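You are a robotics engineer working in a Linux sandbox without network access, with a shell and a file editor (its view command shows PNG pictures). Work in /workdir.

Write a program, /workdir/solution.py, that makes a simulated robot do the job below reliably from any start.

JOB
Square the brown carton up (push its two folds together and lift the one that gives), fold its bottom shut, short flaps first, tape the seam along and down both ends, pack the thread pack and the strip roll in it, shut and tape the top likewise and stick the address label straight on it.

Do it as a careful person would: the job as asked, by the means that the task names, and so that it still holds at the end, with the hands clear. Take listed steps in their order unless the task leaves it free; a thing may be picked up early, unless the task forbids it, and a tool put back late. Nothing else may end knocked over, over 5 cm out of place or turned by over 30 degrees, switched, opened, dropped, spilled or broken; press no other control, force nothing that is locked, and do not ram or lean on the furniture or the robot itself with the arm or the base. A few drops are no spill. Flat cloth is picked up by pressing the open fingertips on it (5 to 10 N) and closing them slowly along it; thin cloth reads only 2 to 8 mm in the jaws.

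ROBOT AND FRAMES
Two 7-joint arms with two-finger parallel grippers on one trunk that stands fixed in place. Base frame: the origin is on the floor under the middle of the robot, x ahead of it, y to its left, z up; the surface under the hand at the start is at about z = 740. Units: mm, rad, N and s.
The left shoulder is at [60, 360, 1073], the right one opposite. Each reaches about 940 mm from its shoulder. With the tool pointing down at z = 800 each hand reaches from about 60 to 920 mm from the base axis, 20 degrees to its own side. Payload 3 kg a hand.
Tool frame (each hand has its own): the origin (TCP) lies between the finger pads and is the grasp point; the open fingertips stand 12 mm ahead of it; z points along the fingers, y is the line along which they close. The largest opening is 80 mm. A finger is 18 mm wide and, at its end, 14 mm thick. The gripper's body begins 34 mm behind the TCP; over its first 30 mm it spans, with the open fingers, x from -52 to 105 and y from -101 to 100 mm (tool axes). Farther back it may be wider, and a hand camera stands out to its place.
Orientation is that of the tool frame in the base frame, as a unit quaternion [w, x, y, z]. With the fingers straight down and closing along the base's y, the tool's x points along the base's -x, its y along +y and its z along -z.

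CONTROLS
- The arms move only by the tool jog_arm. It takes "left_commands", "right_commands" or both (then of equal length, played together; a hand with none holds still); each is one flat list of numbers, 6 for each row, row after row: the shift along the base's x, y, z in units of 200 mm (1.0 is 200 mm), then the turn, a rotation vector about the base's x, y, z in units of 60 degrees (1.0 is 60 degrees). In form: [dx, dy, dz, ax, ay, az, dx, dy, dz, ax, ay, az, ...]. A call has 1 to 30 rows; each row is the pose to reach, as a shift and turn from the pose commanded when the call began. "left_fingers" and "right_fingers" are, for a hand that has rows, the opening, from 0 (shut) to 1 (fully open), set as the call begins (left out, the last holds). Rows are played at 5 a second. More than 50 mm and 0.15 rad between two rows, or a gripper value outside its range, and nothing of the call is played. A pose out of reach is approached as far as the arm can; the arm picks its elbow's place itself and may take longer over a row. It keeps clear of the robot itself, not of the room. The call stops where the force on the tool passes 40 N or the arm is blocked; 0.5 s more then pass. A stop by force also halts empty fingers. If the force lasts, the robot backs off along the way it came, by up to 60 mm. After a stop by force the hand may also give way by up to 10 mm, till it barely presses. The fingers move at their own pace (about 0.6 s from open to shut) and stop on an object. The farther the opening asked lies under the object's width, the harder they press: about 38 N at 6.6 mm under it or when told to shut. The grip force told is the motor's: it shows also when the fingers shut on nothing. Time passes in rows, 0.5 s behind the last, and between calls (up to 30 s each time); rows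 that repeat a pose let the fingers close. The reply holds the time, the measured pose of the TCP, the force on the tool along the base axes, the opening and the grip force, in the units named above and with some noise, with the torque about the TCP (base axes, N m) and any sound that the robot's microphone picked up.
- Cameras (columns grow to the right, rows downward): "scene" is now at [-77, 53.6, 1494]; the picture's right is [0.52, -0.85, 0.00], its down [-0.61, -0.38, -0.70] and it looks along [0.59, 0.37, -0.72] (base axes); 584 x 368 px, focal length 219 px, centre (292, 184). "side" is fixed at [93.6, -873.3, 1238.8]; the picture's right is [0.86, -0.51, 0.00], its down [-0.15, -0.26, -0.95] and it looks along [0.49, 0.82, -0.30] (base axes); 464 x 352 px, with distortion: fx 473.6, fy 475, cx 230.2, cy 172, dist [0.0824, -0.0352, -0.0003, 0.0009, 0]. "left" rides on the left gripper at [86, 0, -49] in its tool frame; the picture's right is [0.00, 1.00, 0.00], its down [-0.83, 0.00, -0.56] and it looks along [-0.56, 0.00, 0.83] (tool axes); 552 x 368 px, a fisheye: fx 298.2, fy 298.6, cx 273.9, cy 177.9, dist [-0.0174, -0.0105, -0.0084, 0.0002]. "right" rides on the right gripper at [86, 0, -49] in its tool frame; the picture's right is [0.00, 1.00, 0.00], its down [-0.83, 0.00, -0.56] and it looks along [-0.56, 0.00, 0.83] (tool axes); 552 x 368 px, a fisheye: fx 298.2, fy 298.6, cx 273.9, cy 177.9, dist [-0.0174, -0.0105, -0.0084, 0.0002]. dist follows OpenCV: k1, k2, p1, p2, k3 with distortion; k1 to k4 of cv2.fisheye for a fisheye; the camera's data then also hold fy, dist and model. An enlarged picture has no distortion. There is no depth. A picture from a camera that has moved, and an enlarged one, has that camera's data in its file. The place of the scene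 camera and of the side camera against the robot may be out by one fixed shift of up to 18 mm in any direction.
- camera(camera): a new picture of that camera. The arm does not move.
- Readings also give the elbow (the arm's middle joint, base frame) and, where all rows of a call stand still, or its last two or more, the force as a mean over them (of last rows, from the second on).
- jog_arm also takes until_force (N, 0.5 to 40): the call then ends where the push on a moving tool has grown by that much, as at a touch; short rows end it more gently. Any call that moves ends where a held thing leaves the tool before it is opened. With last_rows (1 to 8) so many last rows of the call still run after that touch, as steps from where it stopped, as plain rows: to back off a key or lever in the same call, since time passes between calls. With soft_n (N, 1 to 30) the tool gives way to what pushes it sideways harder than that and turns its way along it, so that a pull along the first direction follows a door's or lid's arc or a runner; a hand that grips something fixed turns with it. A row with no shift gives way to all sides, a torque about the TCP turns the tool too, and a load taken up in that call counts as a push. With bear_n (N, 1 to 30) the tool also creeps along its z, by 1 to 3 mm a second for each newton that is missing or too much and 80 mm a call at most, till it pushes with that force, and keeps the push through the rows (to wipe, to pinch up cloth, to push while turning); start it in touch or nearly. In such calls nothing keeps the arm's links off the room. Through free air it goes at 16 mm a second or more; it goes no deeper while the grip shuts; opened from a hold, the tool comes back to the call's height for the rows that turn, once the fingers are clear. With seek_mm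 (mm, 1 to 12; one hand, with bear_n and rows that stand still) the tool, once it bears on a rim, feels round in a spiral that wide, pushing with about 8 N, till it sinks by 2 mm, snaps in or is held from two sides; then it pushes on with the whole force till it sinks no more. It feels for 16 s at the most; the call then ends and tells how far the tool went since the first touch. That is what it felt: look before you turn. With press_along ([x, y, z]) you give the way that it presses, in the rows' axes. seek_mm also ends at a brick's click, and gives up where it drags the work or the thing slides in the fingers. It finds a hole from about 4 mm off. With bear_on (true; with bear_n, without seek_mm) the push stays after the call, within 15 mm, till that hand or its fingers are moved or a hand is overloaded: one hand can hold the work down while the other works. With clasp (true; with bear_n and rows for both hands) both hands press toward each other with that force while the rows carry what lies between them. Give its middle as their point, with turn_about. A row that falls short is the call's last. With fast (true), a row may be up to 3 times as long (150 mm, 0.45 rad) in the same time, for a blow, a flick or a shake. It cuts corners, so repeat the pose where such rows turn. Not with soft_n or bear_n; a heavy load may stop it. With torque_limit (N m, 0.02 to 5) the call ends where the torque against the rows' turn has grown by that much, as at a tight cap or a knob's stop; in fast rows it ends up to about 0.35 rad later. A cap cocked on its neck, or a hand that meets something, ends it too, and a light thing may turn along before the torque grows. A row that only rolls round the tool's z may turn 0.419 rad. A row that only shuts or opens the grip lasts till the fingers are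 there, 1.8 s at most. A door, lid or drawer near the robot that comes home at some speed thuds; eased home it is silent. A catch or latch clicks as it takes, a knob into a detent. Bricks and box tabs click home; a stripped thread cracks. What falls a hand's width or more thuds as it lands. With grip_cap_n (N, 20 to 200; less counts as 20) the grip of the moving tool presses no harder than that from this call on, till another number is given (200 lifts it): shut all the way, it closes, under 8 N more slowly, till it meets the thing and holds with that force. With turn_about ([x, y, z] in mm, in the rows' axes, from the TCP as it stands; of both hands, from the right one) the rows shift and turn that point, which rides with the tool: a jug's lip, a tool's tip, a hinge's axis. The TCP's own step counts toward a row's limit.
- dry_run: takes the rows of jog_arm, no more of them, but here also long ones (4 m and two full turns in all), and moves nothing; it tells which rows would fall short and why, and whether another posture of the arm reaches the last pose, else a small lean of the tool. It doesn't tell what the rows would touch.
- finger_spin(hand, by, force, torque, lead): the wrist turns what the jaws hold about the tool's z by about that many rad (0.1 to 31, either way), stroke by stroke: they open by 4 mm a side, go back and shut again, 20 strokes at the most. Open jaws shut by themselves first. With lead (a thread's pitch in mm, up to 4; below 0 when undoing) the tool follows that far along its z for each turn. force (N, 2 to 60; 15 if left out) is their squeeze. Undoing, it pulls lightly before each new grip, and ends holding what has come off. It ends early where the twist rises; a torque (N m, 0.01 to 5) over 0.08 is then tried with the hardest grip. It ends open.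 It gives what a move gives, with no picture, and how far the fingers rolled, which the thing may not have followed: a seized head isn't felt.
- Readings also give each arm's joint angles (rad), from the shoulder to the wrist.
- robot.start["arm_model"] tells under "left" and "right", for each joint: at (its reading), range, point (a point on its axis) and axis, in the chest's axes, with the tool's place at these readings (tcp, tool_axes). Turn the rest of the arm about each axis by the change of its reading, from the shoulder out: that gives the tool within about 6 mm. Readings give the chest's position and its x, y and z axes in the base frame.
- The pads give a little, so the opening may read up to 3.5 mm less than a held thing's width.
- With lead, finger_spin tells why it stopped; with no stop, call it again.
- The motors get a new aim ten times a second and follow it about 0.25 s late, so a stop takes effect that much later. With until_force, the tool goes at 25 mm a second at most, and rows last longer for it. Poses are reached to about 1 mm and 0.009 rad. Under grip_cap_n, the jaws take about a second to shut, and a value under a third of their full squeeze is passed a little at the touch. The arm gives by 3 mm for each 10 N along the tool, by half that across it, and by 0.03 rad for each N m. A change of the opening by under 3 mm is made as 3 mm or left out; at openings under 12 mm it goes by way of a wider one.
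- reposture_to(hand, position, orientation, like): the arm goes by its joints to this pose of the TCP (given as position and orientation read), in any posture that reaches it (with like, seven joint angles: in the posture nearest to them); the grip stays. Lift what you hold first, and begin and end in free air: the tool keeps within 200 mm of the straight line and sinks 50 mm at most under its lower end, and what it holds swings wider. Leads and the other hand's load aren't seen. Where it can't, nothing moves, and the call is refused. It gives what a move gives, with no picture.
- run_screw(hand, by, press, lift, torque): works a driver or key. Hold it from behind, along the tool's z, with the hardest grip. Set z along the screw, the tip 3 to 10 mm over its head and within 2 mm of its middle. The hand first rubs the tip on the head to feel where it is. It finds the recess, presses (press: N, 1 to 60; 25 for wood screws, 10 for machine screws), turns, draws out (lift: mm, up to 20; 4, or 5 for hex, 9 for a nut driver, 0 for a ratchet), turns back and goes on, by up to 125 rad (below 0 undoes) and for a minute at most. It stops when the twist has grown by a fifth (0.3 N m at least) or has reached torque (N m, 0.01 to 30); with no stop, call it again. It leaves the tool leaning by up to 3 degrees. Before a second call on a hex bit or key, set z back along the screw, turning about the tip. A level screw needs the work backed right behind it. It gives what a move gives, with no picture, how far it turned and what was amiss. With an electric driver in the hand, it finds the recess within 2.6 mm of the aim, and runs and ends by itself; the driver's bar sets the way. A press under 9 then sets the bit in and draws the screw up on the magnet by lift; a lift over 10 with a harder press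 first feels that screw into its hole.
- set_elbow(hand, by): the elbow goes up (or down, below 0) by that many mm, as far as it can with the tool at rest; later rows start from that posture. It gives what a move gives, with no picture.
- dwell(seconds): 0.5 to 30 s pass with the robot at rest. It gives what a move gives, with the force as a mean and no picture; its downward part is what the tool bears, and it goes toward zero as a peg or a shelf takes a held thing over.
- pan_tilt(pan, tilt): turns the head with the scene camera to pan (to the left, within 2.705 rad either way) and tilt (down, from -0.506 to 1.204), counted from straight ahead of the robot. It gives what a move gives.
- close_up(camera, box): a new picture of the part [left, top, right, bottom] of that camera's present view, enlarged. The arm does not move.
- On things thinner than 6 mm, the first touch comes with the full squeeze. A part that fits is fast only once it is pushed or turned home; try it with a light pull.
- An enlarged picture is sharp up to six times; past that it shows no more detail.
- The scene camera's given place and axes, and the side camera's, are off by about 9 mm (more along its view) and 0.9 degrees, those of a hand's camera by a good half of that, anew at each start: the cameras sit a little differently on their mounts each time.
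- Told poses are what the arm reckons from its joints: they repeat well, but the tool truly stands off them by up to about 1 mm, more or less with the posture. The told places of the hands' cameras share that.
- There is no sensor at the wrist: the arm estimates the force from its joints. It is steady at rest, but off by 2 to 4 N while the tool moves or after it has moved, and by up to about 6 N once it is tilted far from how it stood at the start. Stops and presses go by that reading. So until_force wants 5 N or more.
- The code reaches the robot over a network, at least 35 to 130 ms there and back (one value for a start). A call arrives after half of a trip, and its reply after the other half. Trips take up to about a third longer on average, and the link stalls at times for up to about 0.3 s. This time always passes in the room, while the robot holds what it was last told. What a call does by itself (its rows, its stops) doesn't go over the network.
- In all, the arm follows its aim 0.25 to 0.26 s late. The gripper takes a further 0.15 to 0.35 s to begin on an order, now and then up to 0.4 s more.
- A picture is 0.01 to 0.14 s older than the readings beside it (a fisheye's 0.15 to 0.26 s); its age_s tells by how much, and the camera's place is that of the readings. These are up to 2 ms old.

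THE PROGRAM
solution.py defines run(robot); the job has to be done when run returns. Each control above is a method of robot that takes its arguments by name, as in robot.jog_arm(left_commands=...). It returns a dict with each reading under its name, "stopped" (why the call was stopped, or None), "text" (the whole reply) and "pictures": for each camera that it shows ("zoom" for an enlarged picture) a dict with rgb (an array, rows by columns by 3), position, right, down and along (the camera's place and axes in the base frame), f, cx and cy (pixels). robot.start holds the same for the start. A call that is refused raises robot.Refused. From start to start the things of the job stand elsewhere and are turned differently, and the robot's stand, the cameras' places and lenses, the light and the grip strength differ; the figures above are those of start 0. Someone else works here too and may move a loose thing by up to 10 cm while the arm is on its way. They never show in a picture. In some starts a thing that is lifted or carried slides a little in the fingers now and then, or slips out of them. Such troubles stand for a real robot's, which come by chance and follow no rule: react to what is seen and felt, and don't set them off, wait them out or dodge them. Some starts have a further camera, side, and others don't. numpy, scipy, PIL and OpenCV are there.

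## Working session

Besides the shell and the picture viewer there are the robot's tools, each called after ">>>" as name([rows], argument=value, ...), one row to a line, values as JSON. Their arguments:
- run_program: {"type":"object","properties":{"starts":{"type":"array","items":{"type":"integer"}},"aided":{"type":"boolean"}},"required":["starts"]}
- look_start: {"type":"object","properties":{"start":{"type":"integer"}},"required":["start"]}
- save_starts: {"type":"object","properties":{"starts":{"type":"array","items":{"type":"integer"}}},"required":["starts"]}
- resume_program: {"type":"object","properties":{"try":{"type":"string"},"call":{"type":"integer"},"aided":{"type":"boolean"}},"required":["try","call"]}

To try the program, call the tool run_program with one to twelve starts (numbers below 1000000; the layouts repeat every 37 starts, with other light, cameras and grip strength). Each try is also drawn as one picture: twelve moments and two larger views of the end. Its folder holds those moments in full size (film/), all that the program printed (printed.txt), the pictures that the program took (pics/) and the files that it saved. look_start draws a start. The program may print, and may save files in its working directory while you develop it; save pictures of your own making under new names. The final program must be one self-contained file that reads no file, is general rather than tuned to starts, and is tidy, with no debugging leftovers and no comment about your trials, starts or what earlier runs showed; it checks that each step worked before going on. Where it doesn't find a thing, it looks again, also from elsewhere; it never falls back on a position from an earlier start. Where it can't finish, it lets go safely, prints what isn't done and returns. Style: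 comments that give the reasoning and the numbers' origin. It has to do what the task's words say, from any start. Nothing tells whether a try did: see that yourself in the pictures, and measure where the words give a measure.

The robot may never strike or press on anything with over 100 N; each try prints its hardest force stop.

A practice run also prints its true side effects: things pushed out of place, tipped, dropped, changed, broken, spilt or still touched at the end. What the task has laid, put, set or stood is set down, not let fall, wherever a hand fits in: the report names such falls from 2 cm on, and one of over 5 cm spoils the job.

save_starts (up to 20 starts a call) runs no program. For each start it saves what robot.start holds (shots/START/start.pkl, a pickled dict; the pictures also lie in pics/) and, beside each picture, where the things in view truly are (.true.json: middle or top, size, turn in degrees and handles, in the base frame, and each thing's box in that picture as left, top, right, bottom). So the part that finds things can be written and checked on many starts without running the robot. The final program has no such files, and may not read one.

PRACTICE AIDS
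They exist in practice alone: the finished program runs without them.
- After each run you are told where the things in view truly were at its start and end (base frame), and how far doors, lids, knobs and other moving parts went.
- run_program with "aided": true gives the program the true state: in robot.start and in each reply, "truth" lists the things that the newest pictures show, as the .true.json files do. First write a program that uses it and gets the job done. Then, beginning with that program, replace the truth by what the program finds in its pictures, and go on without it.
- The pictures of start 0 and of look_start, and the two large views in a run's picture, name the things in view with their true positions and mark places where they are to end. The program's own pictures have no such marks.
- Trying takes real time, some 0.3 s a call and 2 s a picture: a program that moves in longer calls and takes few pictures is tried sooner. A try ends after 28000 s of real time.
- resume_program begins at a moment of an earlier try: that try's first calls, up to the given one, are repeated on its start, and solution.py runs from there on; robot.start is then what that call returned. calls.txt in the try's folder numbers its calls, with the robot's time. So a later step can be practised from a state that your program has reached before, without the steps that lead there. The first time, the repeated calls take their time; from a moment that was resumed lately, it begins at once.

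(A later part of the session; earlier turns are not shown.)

```bash
cd /workdir; wc src/*.py; cat src/a_geom.py src/b_vision.py src/c_things.py
```

```text
   59   213  1486 src/a_geom.py
  197  1226  9574 src/b_vision.py
   72   699  4511 src/c_things.py
  249  1755 12919 src/d_arms.py
   41   214  1651 src/e_plan.py
  882  5666 48508 src/f_job.py
 1500  9773 78649 total
import cv2
import numpy as np
from scipy.spatial.transform import Rotation

# Lengths are in mm and angles in degrees throughout, except for joint angles (rad).
TABLE = 740.0
X, Y, Z = np.eye(3)
LEFT, RIGHT = "left", "right"
SIDES = ((LEFT, 1), (RIGHT, -1))


class Trouble(Exception):
    """A step that did not work."""


# ---------------------------------------------------------------- geometry

def vec(*values):
    return np.array(values, float)


def unit(v):
    return np.asarray(v, float) / np.linalg.norm(v)


def sin(angle):
    return np.sin(np.radians(angle))


def cos(angle):
    return np.cos(np.radians(angle))


def wrap(angle, period=360):
    return (angle + period / 2) % period - period / 2


def rot(axis, angle):
    return Rotation.from_rotvec(unit(axis) * np.radians(angle)).as_matrix()


def down(yaw=0):
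    """Fingers straight down; at yaw 0 they close along y and the camera is on the robot's side."""
    return rot(Z, yaw) @ np.diag([-1.0, 1.0, -1.0])


def placed(points, place):
    """Points given in a thing's own axes, for the thing at place = (x, y, yaw)."""
    c, s = cos(place[2]), sin(place[2])
    return np.asarray(points, float) @ vec([c, s, 0], [-s, c, 0], [0, 0, 1]) + vec(place[0], place[1], 0)


def block(xs, ys, zs):
    return np.array([(x, y, z) for x in xs for y in ys for z in zs], float)


def drum(x, y, radius, zs):
    return np.array([(x + radius * cos(a), y + radius * sin(a), z) for a in range(0, 360, 15) for z in zs])


# ---------------------------------------------------------------- seeing

class Camera:
    """What is learnt about one camera: the table's tint in it, and the error of its mount."""

    def __init__(self):
        self.tint = None
        self.mount = np.zeros(6)    # shift (mm) and turn (degrees) in the camera's own axes


class View:
    """A picture, with its colours counted from the grey of the table, which takes out the cast."""

    def __init__(self, picture, camera, opening=None):
        self.data, self.camera = picture, camera
        self.position = vec(*picture["position"])
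        self.axes = np.column_stack([picture[k] for k in ("right", "down", "along")])
        rgb = cv2.GaussianBlur(picture["rgb"].astype(np.float32), (0, 0), 0.8) + 4    # 4 calms black
        red, green, blue = np.log(rgb).transpose(2, 0, 1)
        rows, columns = np.indices(red.shape)
        self.usable = np.ones(red.shape, np.float32)
        if opening is not None:     # a hand's picture has black corners, and its fingers from row 245 on
            aside = np.abs(columns - picture["cx"])
            self.usable[(rows > 245) & ((aside > 1.1 * opening) | (rows > 320))] = 0
            self.usable[np.hypot(aside, rows - picture["cy"]) > 290] = 0
        colours = np.dstack([red - green, blue - green, np.log(rgb.mean(2))])
        top = self.from_above(np.dstack([colours, self.usable]), grid((340, 900), (-450, 450), 8), TABLE)
        table = top[top[..., 3] > 0.99][:, :3]
        if camera.tint is None:
            camera.tint = np.median(table[:, :2], axis=0)
        grey = table[np.abs(table[:, :2] - camera.tint).max(1) < 0.12, 2]
        level = np.median(grey if len(grey) > 50 else colours[..., 2])
        self.red, self.blue, self.light = (colours - (*camera.tint, level)).astype(np.float32).transpose(2, 0, 1)

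    def seen_from(self, points):
        """Points in the camera's axes."""
        mount = self.camera.mount
        return ((points - self.position) @ self.axes - mount[:3]) @ Rotation.from_rotvec(
            np.radians(mount[3:])).as_matrix()

    def pixels(self, points):
        x, y, z = np.moveaxis(self.seen_from(points), -1, 0)
        d = self.data
        if d.get("model") == "fisheye":
            r = np.hypot(x, y) + 1e-9
            t = np.minimum(np.arctan2(r, z), 1.3)
            scale = t * np.polyval([*d["dist"][::-1], 1], t * t) / r
        else:
            scale = 1 / np.maximum(z, 1)
        return np.stack([d["cx"] + d["f"] * x * scale, d["cy"] + d.get("fy", d["f"]) * y * scale], -1)

    def from_above(self, image, cells, height):
        """The image as it lies on a level plane; zero where the camera doesn't see."""
        return sample(image, self.pixels(np.dstack([cells, np.full(cells.shape[:2], height)])))

    def likeness(self, colour):
        """From -1 (not that colour) to 1; 0 where the picture can't tell."""
        return np.clip(np.min(colour(self), axis=0), -1, 1) * self.usable


def grid(xs, ys, pitch):
    return np.dstack(np.meshgrid(np.arange(*xs, pitch), np.arange(*ys, pitch), indexing="ij")).astype(float)


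def sample(image, pixels):
    pixels = np.clip(pixels, -9, 9999).astype(np.float32)
    return cv2.remap(image.astype(np.float32), pixels[..., 0], pixels[..., 1], cv2.INTER_LINEAR)


# Each limit lies about half way between the thing's (red, blue) and what surrounds it: table (0, 0),
# card (0.2, -0.3), the gun's red (0.95, -0.1), its tape (0.37, -0.65), pack (0.7, 0.55), roll (0.7, -1.5).
def brown(v):
    return (v.red - 0.10) / 0.05, (v.red - v.blue - 0.27) / 0.1, (0.55 - v.red) / 0.05


def card(v):
    """Brown, or the pale brown (0.09, -0.1) of an upright face that catches the light."""
    return ((v.red - 0.05) / 0.04, (v.red - v.blue - np.interp(v.light, (-0.6, -0.25), (0.27, 0.14))) / 0.1,
            (0.55 - v.red) / 0.05)


def red(v):
    return (v.red + 0.35 * v.blue - 0.50) / 0.1, (0.25 - v.blue) / 0.1, (v.blue + 0.7) / 0.1


def purple(v):
    return (v.red - 0.30) / 0.1, (v.blue - 0.22) / 0.1


def orange(v):
    return (v.red - 0.42) / 0.1, (-0.65 - v.blue) / 0.1


def white(v):
    """The label against its feeder (0.35 and -0.9 in light), with the print wiped out."""
    return (cv2.morphologyEx(v.light, cv2.MORPH_CLOSE, np.ones((5, 5))) + 0.2) / 0.15,


def paper(v):
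    """The label against the carton too."""
    return *white(v), (0.09 - v.red) / 0.04


def search(view, colour, solids, around, reach, yaws):
    """Slides the thing's silhouette over a top view: the place that is most its colour inside and least
    so in a rim around. Gives that place and a mark that is 1 for a perfect match."""
    pitch = 3
    height = np.mean([s[:, 2].mean() for s in solids])
    half = int(2 * np.abs(np.vstack(solids)[:, :2]).max() / pitch) + 12
    pad = reach + half * pitch
    cells = grid(*[(c - p, c + p) for c, p in zip(around[:2], np.broadcast_to(pad, 2))], pitch)
    top = view.from_above(view.likeness(colour), cells, height)
    eye, best = view.position, (None, -np.inf)
    for yaw in yaws:
        inside = np.zeros((2 * half + 1,) * 2, np.uint8)
        for solid in solids:
            rays = placed(solid, (*around[:2], yaw)) - eye
            flat = (eye + rays * (height - eye[2]) / rays[:, 2:])[:, :2] - around[:2]
            cv2.fillConvexPoly(inside, cv2.convexHull(np.rint(flat[:, ::-1] / pitch + half).astype(np.int32)), 1)
        rim = cv2.dilate(inside, np.ones((9, 9))) - inside
        marks = cv2.matchTemplate(top, np.float32(inside / inside.sum() - rim / rim.sum()) / 2, cv2.TM_CCORR)
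        i, j = np.unravel_index(marks.argmax(), marks.shape)
        if marks[i, j] > best[1]:
            best = vec(*cells[i + half, j + half], yaw), marks[i, j]
    return best


def outline(view, solids):
    """Points on the silhouette of several convex solids, as weights on their stacked corners, with the
    silhouette's outward direction in the picture."""
    corners = np.vstack(solids)
    local = view.seen_from(corners)
    flat = local[:, :2] / np.maximum(local[:, 2:], 1)
    hulls, first = [], 0
    for solid in solids:
        hulls.append(first + cv2.convexHull(np.float32(flat[first:first + len(solid)] * 1000),
                                            returnPoints=False)[:, 0])
        first += len(solid)
    start, end = np.concatenate(hulls), np.concatenate([np.roll(h, -1) for h in hulls])
    count = np.ceil(np.linalg.norm(flat[end] - flat[start], axis=1) * view.data["f"] / 4).astype(int).clip(1, 80)
    share = np.concatenate([(np.arange(n) + 0.5) / n for n in count])[:, None]
    start, end = np.repeat(start, count), np.repeat(end, count)
    weights = np.eye(len(corners))[start] * (1 - share) + np.eye(len(corners))[end] * share

    def outward(along):
        return along[:, ::-1] * (1, -1) / (np.linalg.norm(along, axis=1, keepdims=True) + 1e-12)

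    points = weights @ local
    beyond = points[:, :2] / np.maximum(points[:, 2:], 1) + outward(flat[end] - flat[start]) * 3 / view.data["f"]
    free = points[:, 2] > 20
    for hull in hulls:
        normals = outward(flat[np.roll(hull, -1)] - flat[hull])
        free &= (beyond @ normals.T - (flat[hull] * normals).sum(1)).max(1) > 0
    points = weights @ corners
    normals = outward(view.pixels(points + 0.01 * (corners[end] - corners[start])) - view.pixels(points))
    free &= sample(view.usable, view.pixels(points)[None])[0] > 0.99
    return weights[free], normals[free]


def fit(views, colour, shape, guess, doubt, spans=(16, 12, 8, 5, 4, 4)):
    """Bends the numbers in `guess` till the silhouette of shape(numbers) lies on the colour's edges in all
    views; `doubt` is how far each may be off. Gives them and the share of the outline that matches."""
    maps = [view.likeness(colour) for view in views]
    numbers, doubt, share = np.array(guess, float), np.array(doubt, float), 0.0
    for span in spans:
        solids, edges, total = shape(numbers), [], 0
        offsets = np.arange(-span, span + 0.1, 0.25)
        for view, likeness in zip(views, maps):
            weights, normals = outline(view, solids)
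            if len(weights):
                pixels = view.pixels(weights @ np.vstack(solids))
                # Summed up from inside to outside, the likeness peaks on the edge.
                sums = sample(likeness, pixels[:, None] + normals[:, None] * offsets[:, None]).cumsum(1)
                found = (sums.max(1) - sums[:, 0] > 3) & (sums.max(1) - sums[:, -1] > 3)
                target = (pixels * normals).sum(1) + offsets[sums.argmax(1)] + 0.125
                edges.append((view, weights[found], normals[found], target[found]))
                total += len(weights)

        def misses(values):
            corners = np.vstack(shape(values))
            return np.concatenate([(v.pixels(w @ corners) * n).sum(1) - t for v, w, n, t in edges] or [[]])

        for _ in range(3):
            miss = misses(numbers)
            slopes = np.column_stack([(misses(numbers + 0.01 * e) - miss) / 0.01 for e in np.eye(len(numbers))])
            # Neighbouring points err alike, so each counts a tenth; far-off ones count less still.
            trust = 0.1 / (1 + (miss / (span / 4)) ** 2)
            numbers = numbers - np.linalg.solve(slopes.T * trust @ slopes + np.diag(doubt ** -2),
                                                slopes.T * trust @ miss + (numbers - guess) / doubt ** 2)
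        share = (np.abs(misses(numbers)) < 2).sum() / max(total, 30)
    return numbers, share


def rigid(solids):
    return lambda place: [placed(s, place) for s in solids]


# ---------------------------------------------------------------- the things

class Lie:
    """One way in which a thing may lie: its solids (z from the floor), the yaws to try when looking for it,
    and the width that the jaws read when the TCP is at the height `grip`."""

    def __init__(self, solids, yaws, width=None, grip=None):
        self.solids, self.yaws, self.width, self.grip = solids, yaws, width, grip


class Thing:
    """What to look for: its colour, the hand that looks at it from `back` before and `above` over it, and
    its lies: first the usual one, then any that it may fall into."""

    def __init__(self, name, colour, hand, back, above, *lies):
        self.name, self.colour, self.hand, self.back, self.lies = name, colour, hand, back, lies
        self.solids = lies[0].solids
        self.top = max(s[:, 2].max() for s in self.solids)
        self.look_height = self.top + above


ANY_YAW = range(-90, 90, 5)
# At yaw 0 the flat carton's folds lie left and right, and its bottom flaps point at the robot. It has
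# two layers, each a long wall (200, flaps out to 116) and a short one (140, flaps out to 112).
FLAT = Thing("carton", brown, LEFT, 114, 290, Lie(
    [block((-116, 116), (-170, 30), (749, 752.5)), block((-112, 112), (30, 170), (744, 749)),
     block((-116, 116), (-30, 170), (740, 743.5)), block((-112, 112), (-170, -30), (742, 746))], ANY_YAW))
# The goods are held by their top 14 mm, as the hand's body doesn't fit into the carton.
PACK = Thing("thread pack", purple, LEFT, 35, 190,
             Lie([block((-52.5, 52.5), (-19, 19), (740, 790))], ANY_YAW, 37, 788),
             Lie([block((-52.5, 52.5), (-25, 25), (740, 778))], ANY_YAW, 49, 777))
# Of the roll, the orange parts beside its paper band.
ROLL = Thing("strip roll", orange, LEFT, 35, 190,
             Lie([drum(0, 0, 26.7, (774, 790))], [0], 52.4, 788),
             Lie([drum(0, 0, 26.7, ends) @ rot(X, 90) + 766.7 * Z for ends in ((-25, -9), (9, 25))], ANY_YAW, 49, 786))
# Of the gun, its red handle and hub, about the place where the handle is gripped.
GUN_REDS = [block((-114, 17), (-10.5, 10.5), (757, 783)), drum(71.5, 26.5, 36.5, (797, 799))]
GUN = Thing("tape gun", red, RIGHT, 60, 220, Lie(GUN_REDS, ANY_YAW, 22, 770), Lie(GUN_REDS, range(-125, 235, 5), 22, 770))
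LABEL = Thing("address label", white, LEFT, 50, 170, Lie([block((-57, 57), (-38, 38), (814.5, 815))], range(-60, 61, 5)))
THINGS = (FLAT, PACK, ROLL, GUN, LABEL)
GUN_BODY = [block((-116, 10), (-11, 11), (740, 781)), drum(69, 26, 57, (740, 798)), block((60, 192), (-52, 0), (740, 798))]
FEEDER = [block((-57, 86), (-60, 60), (740, 815))]

CARD, SLOT = 3.5, 3     # the card's thickness, and what a flap is narrower than its wall on each side
HALF_LONG, HALF_WIDE = 100 + CARD, 70 + CARD      # the squared carton's outside
LONG_HINGE, SHORT_HINGE, FLAP = 46, 42, 70      # hinges from the middle of the walls, and a flap's length
ON_FLAPS, ON_BOTTOM = 856.0, 787.75     # height of that middle, bottom up on open flaps and upright


def opened(angle, upper, lower):
    """The opened carton about its middle, the seam along x, with this angle between its walls and its
    flaps (two short, two long) at those angles: 0 is in line with the wall and 90 is shut."""
    walls, flaps, short_side = [], [], 70 * vec(cos(angle), sin(angle), 0)
    for i, (middle, way, half, hinge) in enumerate(((100 * X, angle - 90, 70, SHORT_HINGE), (-100 * X, angle + 90, 70, SHORT_HINGE),
                                                    (short_side, 90, 100, LONG_HINGE), (-short_side, -90, 100, LONG_HINGE))):
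        walls.append(placed(block((0, CARD), (-half, half), (-hinge, hinge)), (*middle[:2], way)))
        for bend, mirror in ((upper[i], 1), (lower[i], -1)):
            flap = block((-CARD / 2, CARD / 2), (SLOT - half, half - SLOT), (0, FLAP)) @ rot(Y, bend) + vec(CARD / 2, 0, hinge)
            flaps.append(placed(flap * (1, 1, mirror), (*middle[:2], way)))
    return [np.vstack(walls), *flaps]


def standing(middle, place, flaps):
    """The carton on its open top flaps or on its shut bottom, by the height of its middle."""
    return [placed(s + middle * Z, place) for s in opened(90, flaps, [0 if middle == ON_FLAPS else 90] * 4)]


def tube(place, angle):
    """The carton on its front wall, the side walls at this angle to the table."""
    middle = vec(0, -70 * cos(angle), TABLE + CARD + 70 * sin(angle))
    return [placed(s @ vec(-Y, Z, -X) + middle, place) for s in opened(angle, [0] * 4, [0] * 4)]
```

```bash
cd /workdir; cat src/d_arms.py src/e_plan.py
```

```text
# ---------------------------------------------------------------- moving

def mirrored(pose):
    """The right hand's twin of a pose of the left hand."""
    flip = np.diag([1.0, -1.0, 1.0])
    return flip @ pose[0], flip @ pose[1] @ flip


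def pair(pose):
    return {LEFT: pose, RIGHT: mirrored(pose)}


class Arms:
    """The robot's controls in terms of poses: (position, rotation matrix), either of which may be None
    to keep it. With `at`, poses are given in the axes of a thing that stands at that place."""

    def __init__(self, robot):
        self.robot, self.now, self.heard = robot, dict(robot.start), ""
        self.aim = {hand: self.pose(hand) for hand, _ in SIDES}

    def call(self, name, **arguments):
        reply = getattr(self.robot, name)(**arguments)
        self.now.update(reply)
        self.heard += "".join(line for line in reply["text"].splitlines() if line.startswith("heard"))
        return reply

    def pose(self, hand):
        w, x, y, z = self.now[hand + "_orientation"]
        return vec(*self.now[hand + "_position"]), Rotation.from_quat([x, y, z, w]).as_matrix()

    def opening(self, hand):
        return self.now[hand + "_opening"]

    def force(self, hand):
        return vec(*self.now[hand + "_force"])

    @staticmethod
    def absolute(pose, at, last):
        return (last[0] if pose[0] is None else placed(pose[0], at),
                last[1] if pose[1] is None else rot(Z, at[2]) @ pose[1])

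    def move(self, *waypoints, at=(0, 0, 0), step=40, turn=8, hold=0, fingers=None, **options):
        """Moves straight through the waypoints ({hand: pose}) by at most `step` and `turn` a row, and
        waits `hold` rows. True if a touch that was asked for ended it."""
        hands = [hand for hand, _ in SIDES if any(hand in w for w in waypoints)]
        rows = [{hand: self.aim[hand] for hand in hands}]
        for waypoint in waypoints:
            ways = {}
            for hand, (p, r) in rows[-1].items():
                to_p, to_r = self.absolute(waypoint.get(hand, (None, None)), at, (p, r))
                ways[hand] = p, r, to_p - p, Rotation.from_matrix(to_r @ r.T).as_rotvec()
            count = max(1, int(np.ceil(max(max(np.linalg.norm(shift) / step, np.degrees(np.linalg.norm(spin)) / turn)
                                           for _, _, shift, spin in ways.values()) - 1e-6)))
            rows += [{hand: (p + shift * k, Rotation.from_rotvec(spin * k).as_matrix() @ r)
                      for hand, (p, r, shift, spin) in ways.items()} for k in np.arange(1, count + 1) / count]
        rows = rows[1:] + rows[-1:] * hold
        if fingers is not None:
            options.update({hand + "_fingers": min(fingers / 80, 1) for hand in hands})
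        for part in np.array_split(np.array(rows), np.ceil(len(rows) / 30)):
            for hand in hands:
                p0, r0 = self.aim[hand]
                options[hand + "_commands"] = [float(v) for p, r in (row[hand] for row in part) for v in (
                    *(p - p0) / 200, *Rotation.from_matrix(r @ r0.T).as_rotvec() / (np.pi / 3))]
            reply = self.call("jog_arm", **options)
            self.aim.update(part[-1])
            if reply["stopped"]:
                self.aim = {hand: self.pose(hand) for hand, _ in SIDES}
                if "as much as was asked" in reply["stopped"]:
                    return True
                raise Trouble(reply["stopped"])
            for hand in hands:
                if "out of reach" in reply["text"] and np.linalg.norm(self.pose(hand)[0] - self.aim[hand][0]) > 5:
                    self.aim[hand] = self.pose(hand)
                    raise Trouble(f"the {hand} hand doesn't reach its pose")
        return False

    def go(self, hand, *poses, **options):
        return self.move(*({hand: pose} for pose in poses), **options)

    def shift(self, hands, by, **options):
        return self.move({hand: (self.aim[hand][0] + by, None) for hand in hands}, **options)

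    def rise(self, hands, height):
        ways = {hand: (vec(*self.aim[hand][0][:2], height), None) for hand in hands if self.aim[hand][0][2] < height - 1}
        if ways:
            self.move(ways)

    def grip(self, hand, opening, **options):
        self.go(hand, (None, None), fingers=opening, hold=4, **options)
        return self.opening(hand)

    def tuck(self):
        """Raises the left elbow, which brings it in, away from the wall."""
        if self.now["left_elbow"][1] > 320:
            self.call("set_elbow", hand=LEFT, by=150)

    def solve(self, hand, pose, like):
        """The joint angles for this pose that Newton's method reaches from those in `like`."""
        model, angles = self.now["arm_model"][hand], vec(*like)
        for _ in range(25):
            turn, origin, points, axes = np.eye(3), vec(*self.now["chest position"]), [], []
            for point, axis, change in zip(model["point"], model["axis"], angles - model["at"]):
                points.append(turn @ point + origin)
                axes.append(turn @ axis)
                spin = rot(axis, np.degrees(change))
                origin, turn = origin + turn @ (point - spin @ point), turn @ spin
            tcp = turn @ model["tcp"] + origin
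            miss = np.r_[(pose[0] - tcp) / 1000, Rotation.from_matrix(pose[1] @ model["tool_axes"] @ turn.T).as_rotvec()]
            slopes = np.hstack([np.cross(axes, tcp - points) / 1000, axes]).T
            step = slopes.T @ np.linalg.solve(slopes @ slopes.T + 1e-4 * np.eye(6), miss)
            angles = np.clip(angles + step / max(1, np.abs(step).max() / 0.4), *np.transpose(model["range"]))
        return angles.tolist()

    def swing(self, hand, pose, like, at=(0, 0, 0)):
        """Goes by the joints. The posture is given exactly, which leaves the arm no choice of elbow."""
        position, turn = pose = self.absolute(pose, at, self.aim[hand])
        x, y, z, w = Rotation.from_matrix(turn).as_quat().tolist()
        reply = self.call("reposture_to", hand=hand, position=position.tolist(), orientation=[w, x, y, z],
                          like=self.solve(hand, pose, like))
        self.aim[hand] = pose
        if reply["stopped"]:
            self.aim = {hand: self.pose(hand) for hand, _ in SIDES}
            raise Trouble(reply["stopped"])

    def hover(self, hand, position, yaw=0):
        """Swings to there with the fingers down. Straight moves that turn the hand, or that raise the upper arm
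        through the vertical, carry the elbow outward, and the wall is near. So the shoulder stays square,
        or turns inward where the upper arm leans ahead (from 560 out at z = 1040, nearer when lower)."""
        side = dict(SIDES)[hand]
        across, ahead = 360 - side * position[1], position[0] - 60
        inward = np.arctan2(across, ahead)
        shoulder = max(inward + 0.2, 0) * (np.hypot(across, ahead) > 560 + 0.7 * (position[2] - 1040))
        try:
            self.swing(hand, (position, down(yaw)), [shoulder, 0, inward - shoulder, 2.2, 0, 1, inward + side * np.radians(yaw)])
        except self.robot.Refused:      # a swing needs more room beside the other arm than a straight move
            self.go(hand, (position, down(yaw)))


# Postures (the same numbers serve either arm). All keep the elbow in, as there is a wall on the left.
PUSHING = [0.1, -0.12, -0.1, 2.71, 0.6, 0.65, -2.1]
CLASPING = [0.18, 0.3, 0.01, 2.6, 1.97, 1.18, -0.59]
TIPPING = [0.14, 0.44, -0.03, 2.5, 2.0, 1.5, -1.4]
FOLDING = [0.1, 0.4, 0.0, 2.4, 1.6, 1.3, 0.3]
TAPING = [0.45, 1.0, -0.4, 1.3, 2.0, 1.57, 1.4]
PEELING = [-0.06, 0.64, 0.33, 1.9, -2.04, 0.69, 0.45]


# ---------------------------------------------------------------- poses of the hands at the carton
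# A fingertip ends 12 beyond the TCP and is 18 wide, hence the 12s and 9s.

def from_hinge(across, height):
    """A point of the carton's cross-section while it is pushed open, from the left hinge of its bottom wall."""
    return vec(0, 100 - across, TABLE + 3.5 + height)


def pusher(angle, press, lift, lean):
    """The left hand against the foot of the left wall, leaning away so that the wall misses its body."""
    finger, side = vec(sin(lean), -cos(lean)), vec(cos(lean), sin(lean))
    height = -2.5 + 12 * cos(lean) + 9 * sin(lean)
    tip, body = vec(0, height) + 9 * side + 12 * finger, vec(0, height) + 50 * side - 45 * finger
    by_tip = -tip[0] - 3.5 * sin(angle) - np.tan(np.radians(lean)) * min(tip[1], 0)
    by_body = (vec(-sin(angle), cos(angle)) @ body - 3.5) / sin(angle)
    return from_hinge(min(by_tip, by_body) + press, height + lift), rot(X, -lean) @ down(-90)


def lifter(angle, press, lift=0):
    """The right hand with the edge of its fingertips in the groove of the right fold, which rises as the
    carton opens. Flat, it must push on the upper layer alone: a push on the lower one holds the carton shut."""
    lean = np.interp(angle, (10, 50), (25, 0))
    edge = vec(200, lift + np.interp(angle, (10, 30), (1.3, 0))) + (140 - press) * vec(cos(angle), sin(angle))
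    tcp = edge + 12 * vec(sin(lean), cos(lean)) + 9 * vec(cos(lean), -sin(lean))
    return from_hinge(*tcp), rot(X, lean) @ down(90)


def bender(angle, press, gap):
    """The right hand astride that fold, 50 open: one fingertip on the top wall, one at the side wall."""
    square, lean = min(angle, 90), np.interp(angle, (100, 125), (15, 0))
    height = 140 * sin(square) + 3.5 + gap - 50 * sin(15)
    fold = vec(200 + 140 * cos(square) + 3.5 * sin(square), 140 * sin(square) - 3.5 * cos(square))
    across = max(fold[0] - (fold[1] - height) * np.tan(np.radians(15)), 200 + (3.5 + height * cos(square)) / sin(square))
    upper = (vec(across - press, height) + 50 * vec(-cos(15), sin(15))
             + 140 * vec(cos(angle) - cos(square), sin(angle) - sin(square)))
    tcp = upper - 25 * vec(-cos(lean), sin(lean)) + 12 * vec(sin(lean), cos(lean))
    return from_hinge(*tcp), rot(X, lean) @ down()


def slanted(out, height, slant):
    """Both hands from the sides, fingertips at this place, `slant` off the vertical, cameras on top."""
    turn = rot(X, -slant) @ down(90)
    return pair((vec(0, out, height) - 12 * turn[:, 2], turn))


def at_long_flaps(middle, out, up, slant):
    return slanted(71.75 + out, middle + LONG_HINGE + up, slant)


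def spreading(angle):
    """Fingertips (out, up from the hinge), slanted by 45, that bend a long flap outward by this angle:
    first the finger's side leads the flap's edge, then its tip takes over, 50 from the hinge."""
    along, normal = vec(sin(angle), cos(angle)), vec(-cos(angle), sin(angle))
    if angle < 45:
        return (FLAP * along + 1.75 * normal - np.interp(angle, (0, 45), (13, 20)) * vec(sin(45), cos(45))
                - 9 * vec(cos(45), -sin(45)))
    return 50 * along + (1.75 + 9 * cos(angle - 45)) * normal


def folding(angle, reach=50):
    """Fingertips, slanted by 70, that hold a long flap at this angle from outside."""
    along, normal = vec(-sin(angle), cos(angle)), vec(cos(angle), sin(angle))
    if angle < -70:
        return FLAP * along + 1.75 * normal - (FLAP - reach) * vec(sin(70), cos(70)) + 9 * vec(cos(70), -sin(70))
    return reach * along + (1.75 + 9 * abs(cos(angle + 70))) * normal


def peeling(skew):
    """Fingers that dip by 38 towards the label's end, `skew` off its length, closing on its faces."""
    ahead, up = rot(Y, 38) @ X, rot(Y, 38) @ Z
    finger = rot(up, skew) @ ahead
    return np.column_stack([np.cross(up, finger), up, finger])


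ROLLER = (178.0, 37.5)      # the gun's roller from the grip: along the handle, and across it


GUN_SPOT = (500, -250)      # right of the work place, with room for the gun to turn all round


def gun_route(start, end):
    """Poses that bring the level gun from one place to another. It is heavy enough to knock things over
    if it falls, so it stays 35 over the table, and turns only at its spot."""
    turning = [(*GUN_SPOT, yaw) for yaw in np.linspace(start[2], end[2], 4)]
    places = [start, (GUN_SPOT[0], *start[1:]), *turning, (GUN_SPOT[0], *end[1:]), end]
    return [(vec(x, y, 805), down(yaw)) for x, y, yaw in places]


# From lying there with its head to the right up to hanging from its handle, the head staying low.
GUN_RISING = [(vec(*GUN_SPOT, 805) + (0, 130 * (cos(a) - 1), 160 * sin(a)), rot(X, a) @ down(-90)) for a in range(0, 91, 15)]


def gun_pose(roller, lean, length=ROLLER[0], force=np.zeros(3)):
    """The right hand's pose that puts the gun's roller there, the handle leaning towards the robot by
    `lean`. Arm and grip give by 0.3 mm/N and 0.04 rad/N m, so the pose lies deeper by what `force` takes."""
    handle = vec(sin(lean), 0, -cos(lean))
    turn = np.column_stack([-handle, np.cross(-Y, handle), Y])
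    lever = -turn @ vec(length, ROLLER[1], 0)
    return (roller - lever - 0.3 * force,
            Rotation.from_rotvec(-0.04 * np.cross(lever, force) / 1000).as_matrix() @ turn)


# ---------------------------------------------------------------- room on the table

PITCH = 4
CELLS = grid((200, 1000), (-520, 700), PITCH)


def footprint(solids, places):
    mask = np.zeros(CELLS.shape[:2], np.uint8)
    for place in places:
        for solid in solids:
            corners = np.rint((placed(solid, place)[:, :2] - CELLS[0, 0]) / PITCH).astype(np.int32)
            cv2.fillConvexPoly(mask, cv2.convexHull(corners[:, ::-1].copy()), 1)
    return mask > 0


def distance(mask):
    return PITCH * cv2.distanceTransform(np.uint8(~mask), cv2.DIST_L2, 5).clip(0, 1000)


def along(route):
    return [a + (b - a) * k for a, b in zip(route, route[1:]) for k in np.linspace(0, 1, 12)]


def drag_route(start, goal, obstacles):
    """Slide first, round a corner that keeps the flat carton clear of the obstacles, then turn."""
    room, unturned = distance(obstacles), vec(*goal[:2], start[2])

    def merit(corner):
        gaps = [min(room[footprint(FLAT.solids, [p])].min(), 30) for p in along([start, corner, unturned])]
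        return np.mean(gaps) + 3 * min(gaps) - (np.linalg.norm(corner - start) + np.linalg.norm(unturned - corner)) / 100

    corners = [start + (unturned - start) * (a, b, 0) for a, b in ((0.5, 0.5), (0.6, 0.1), (1, 0), (0.1, 0.6), (0, 1))]
    return [start, max(corners, key=merit), unturned, goal]


def hand_solids(opening):
    """Seen from above at yaw 0: the open fingers, and the body with its camera."""
    return ([block((-9, 9), (side * opening / 2, side * (opening / 2 + 20)), (0,)) for side in (1, -1)],
            [block((-31, 31), (-101, 101), (0,)), block((-105, 52), (-20, 20), (0,))])
```

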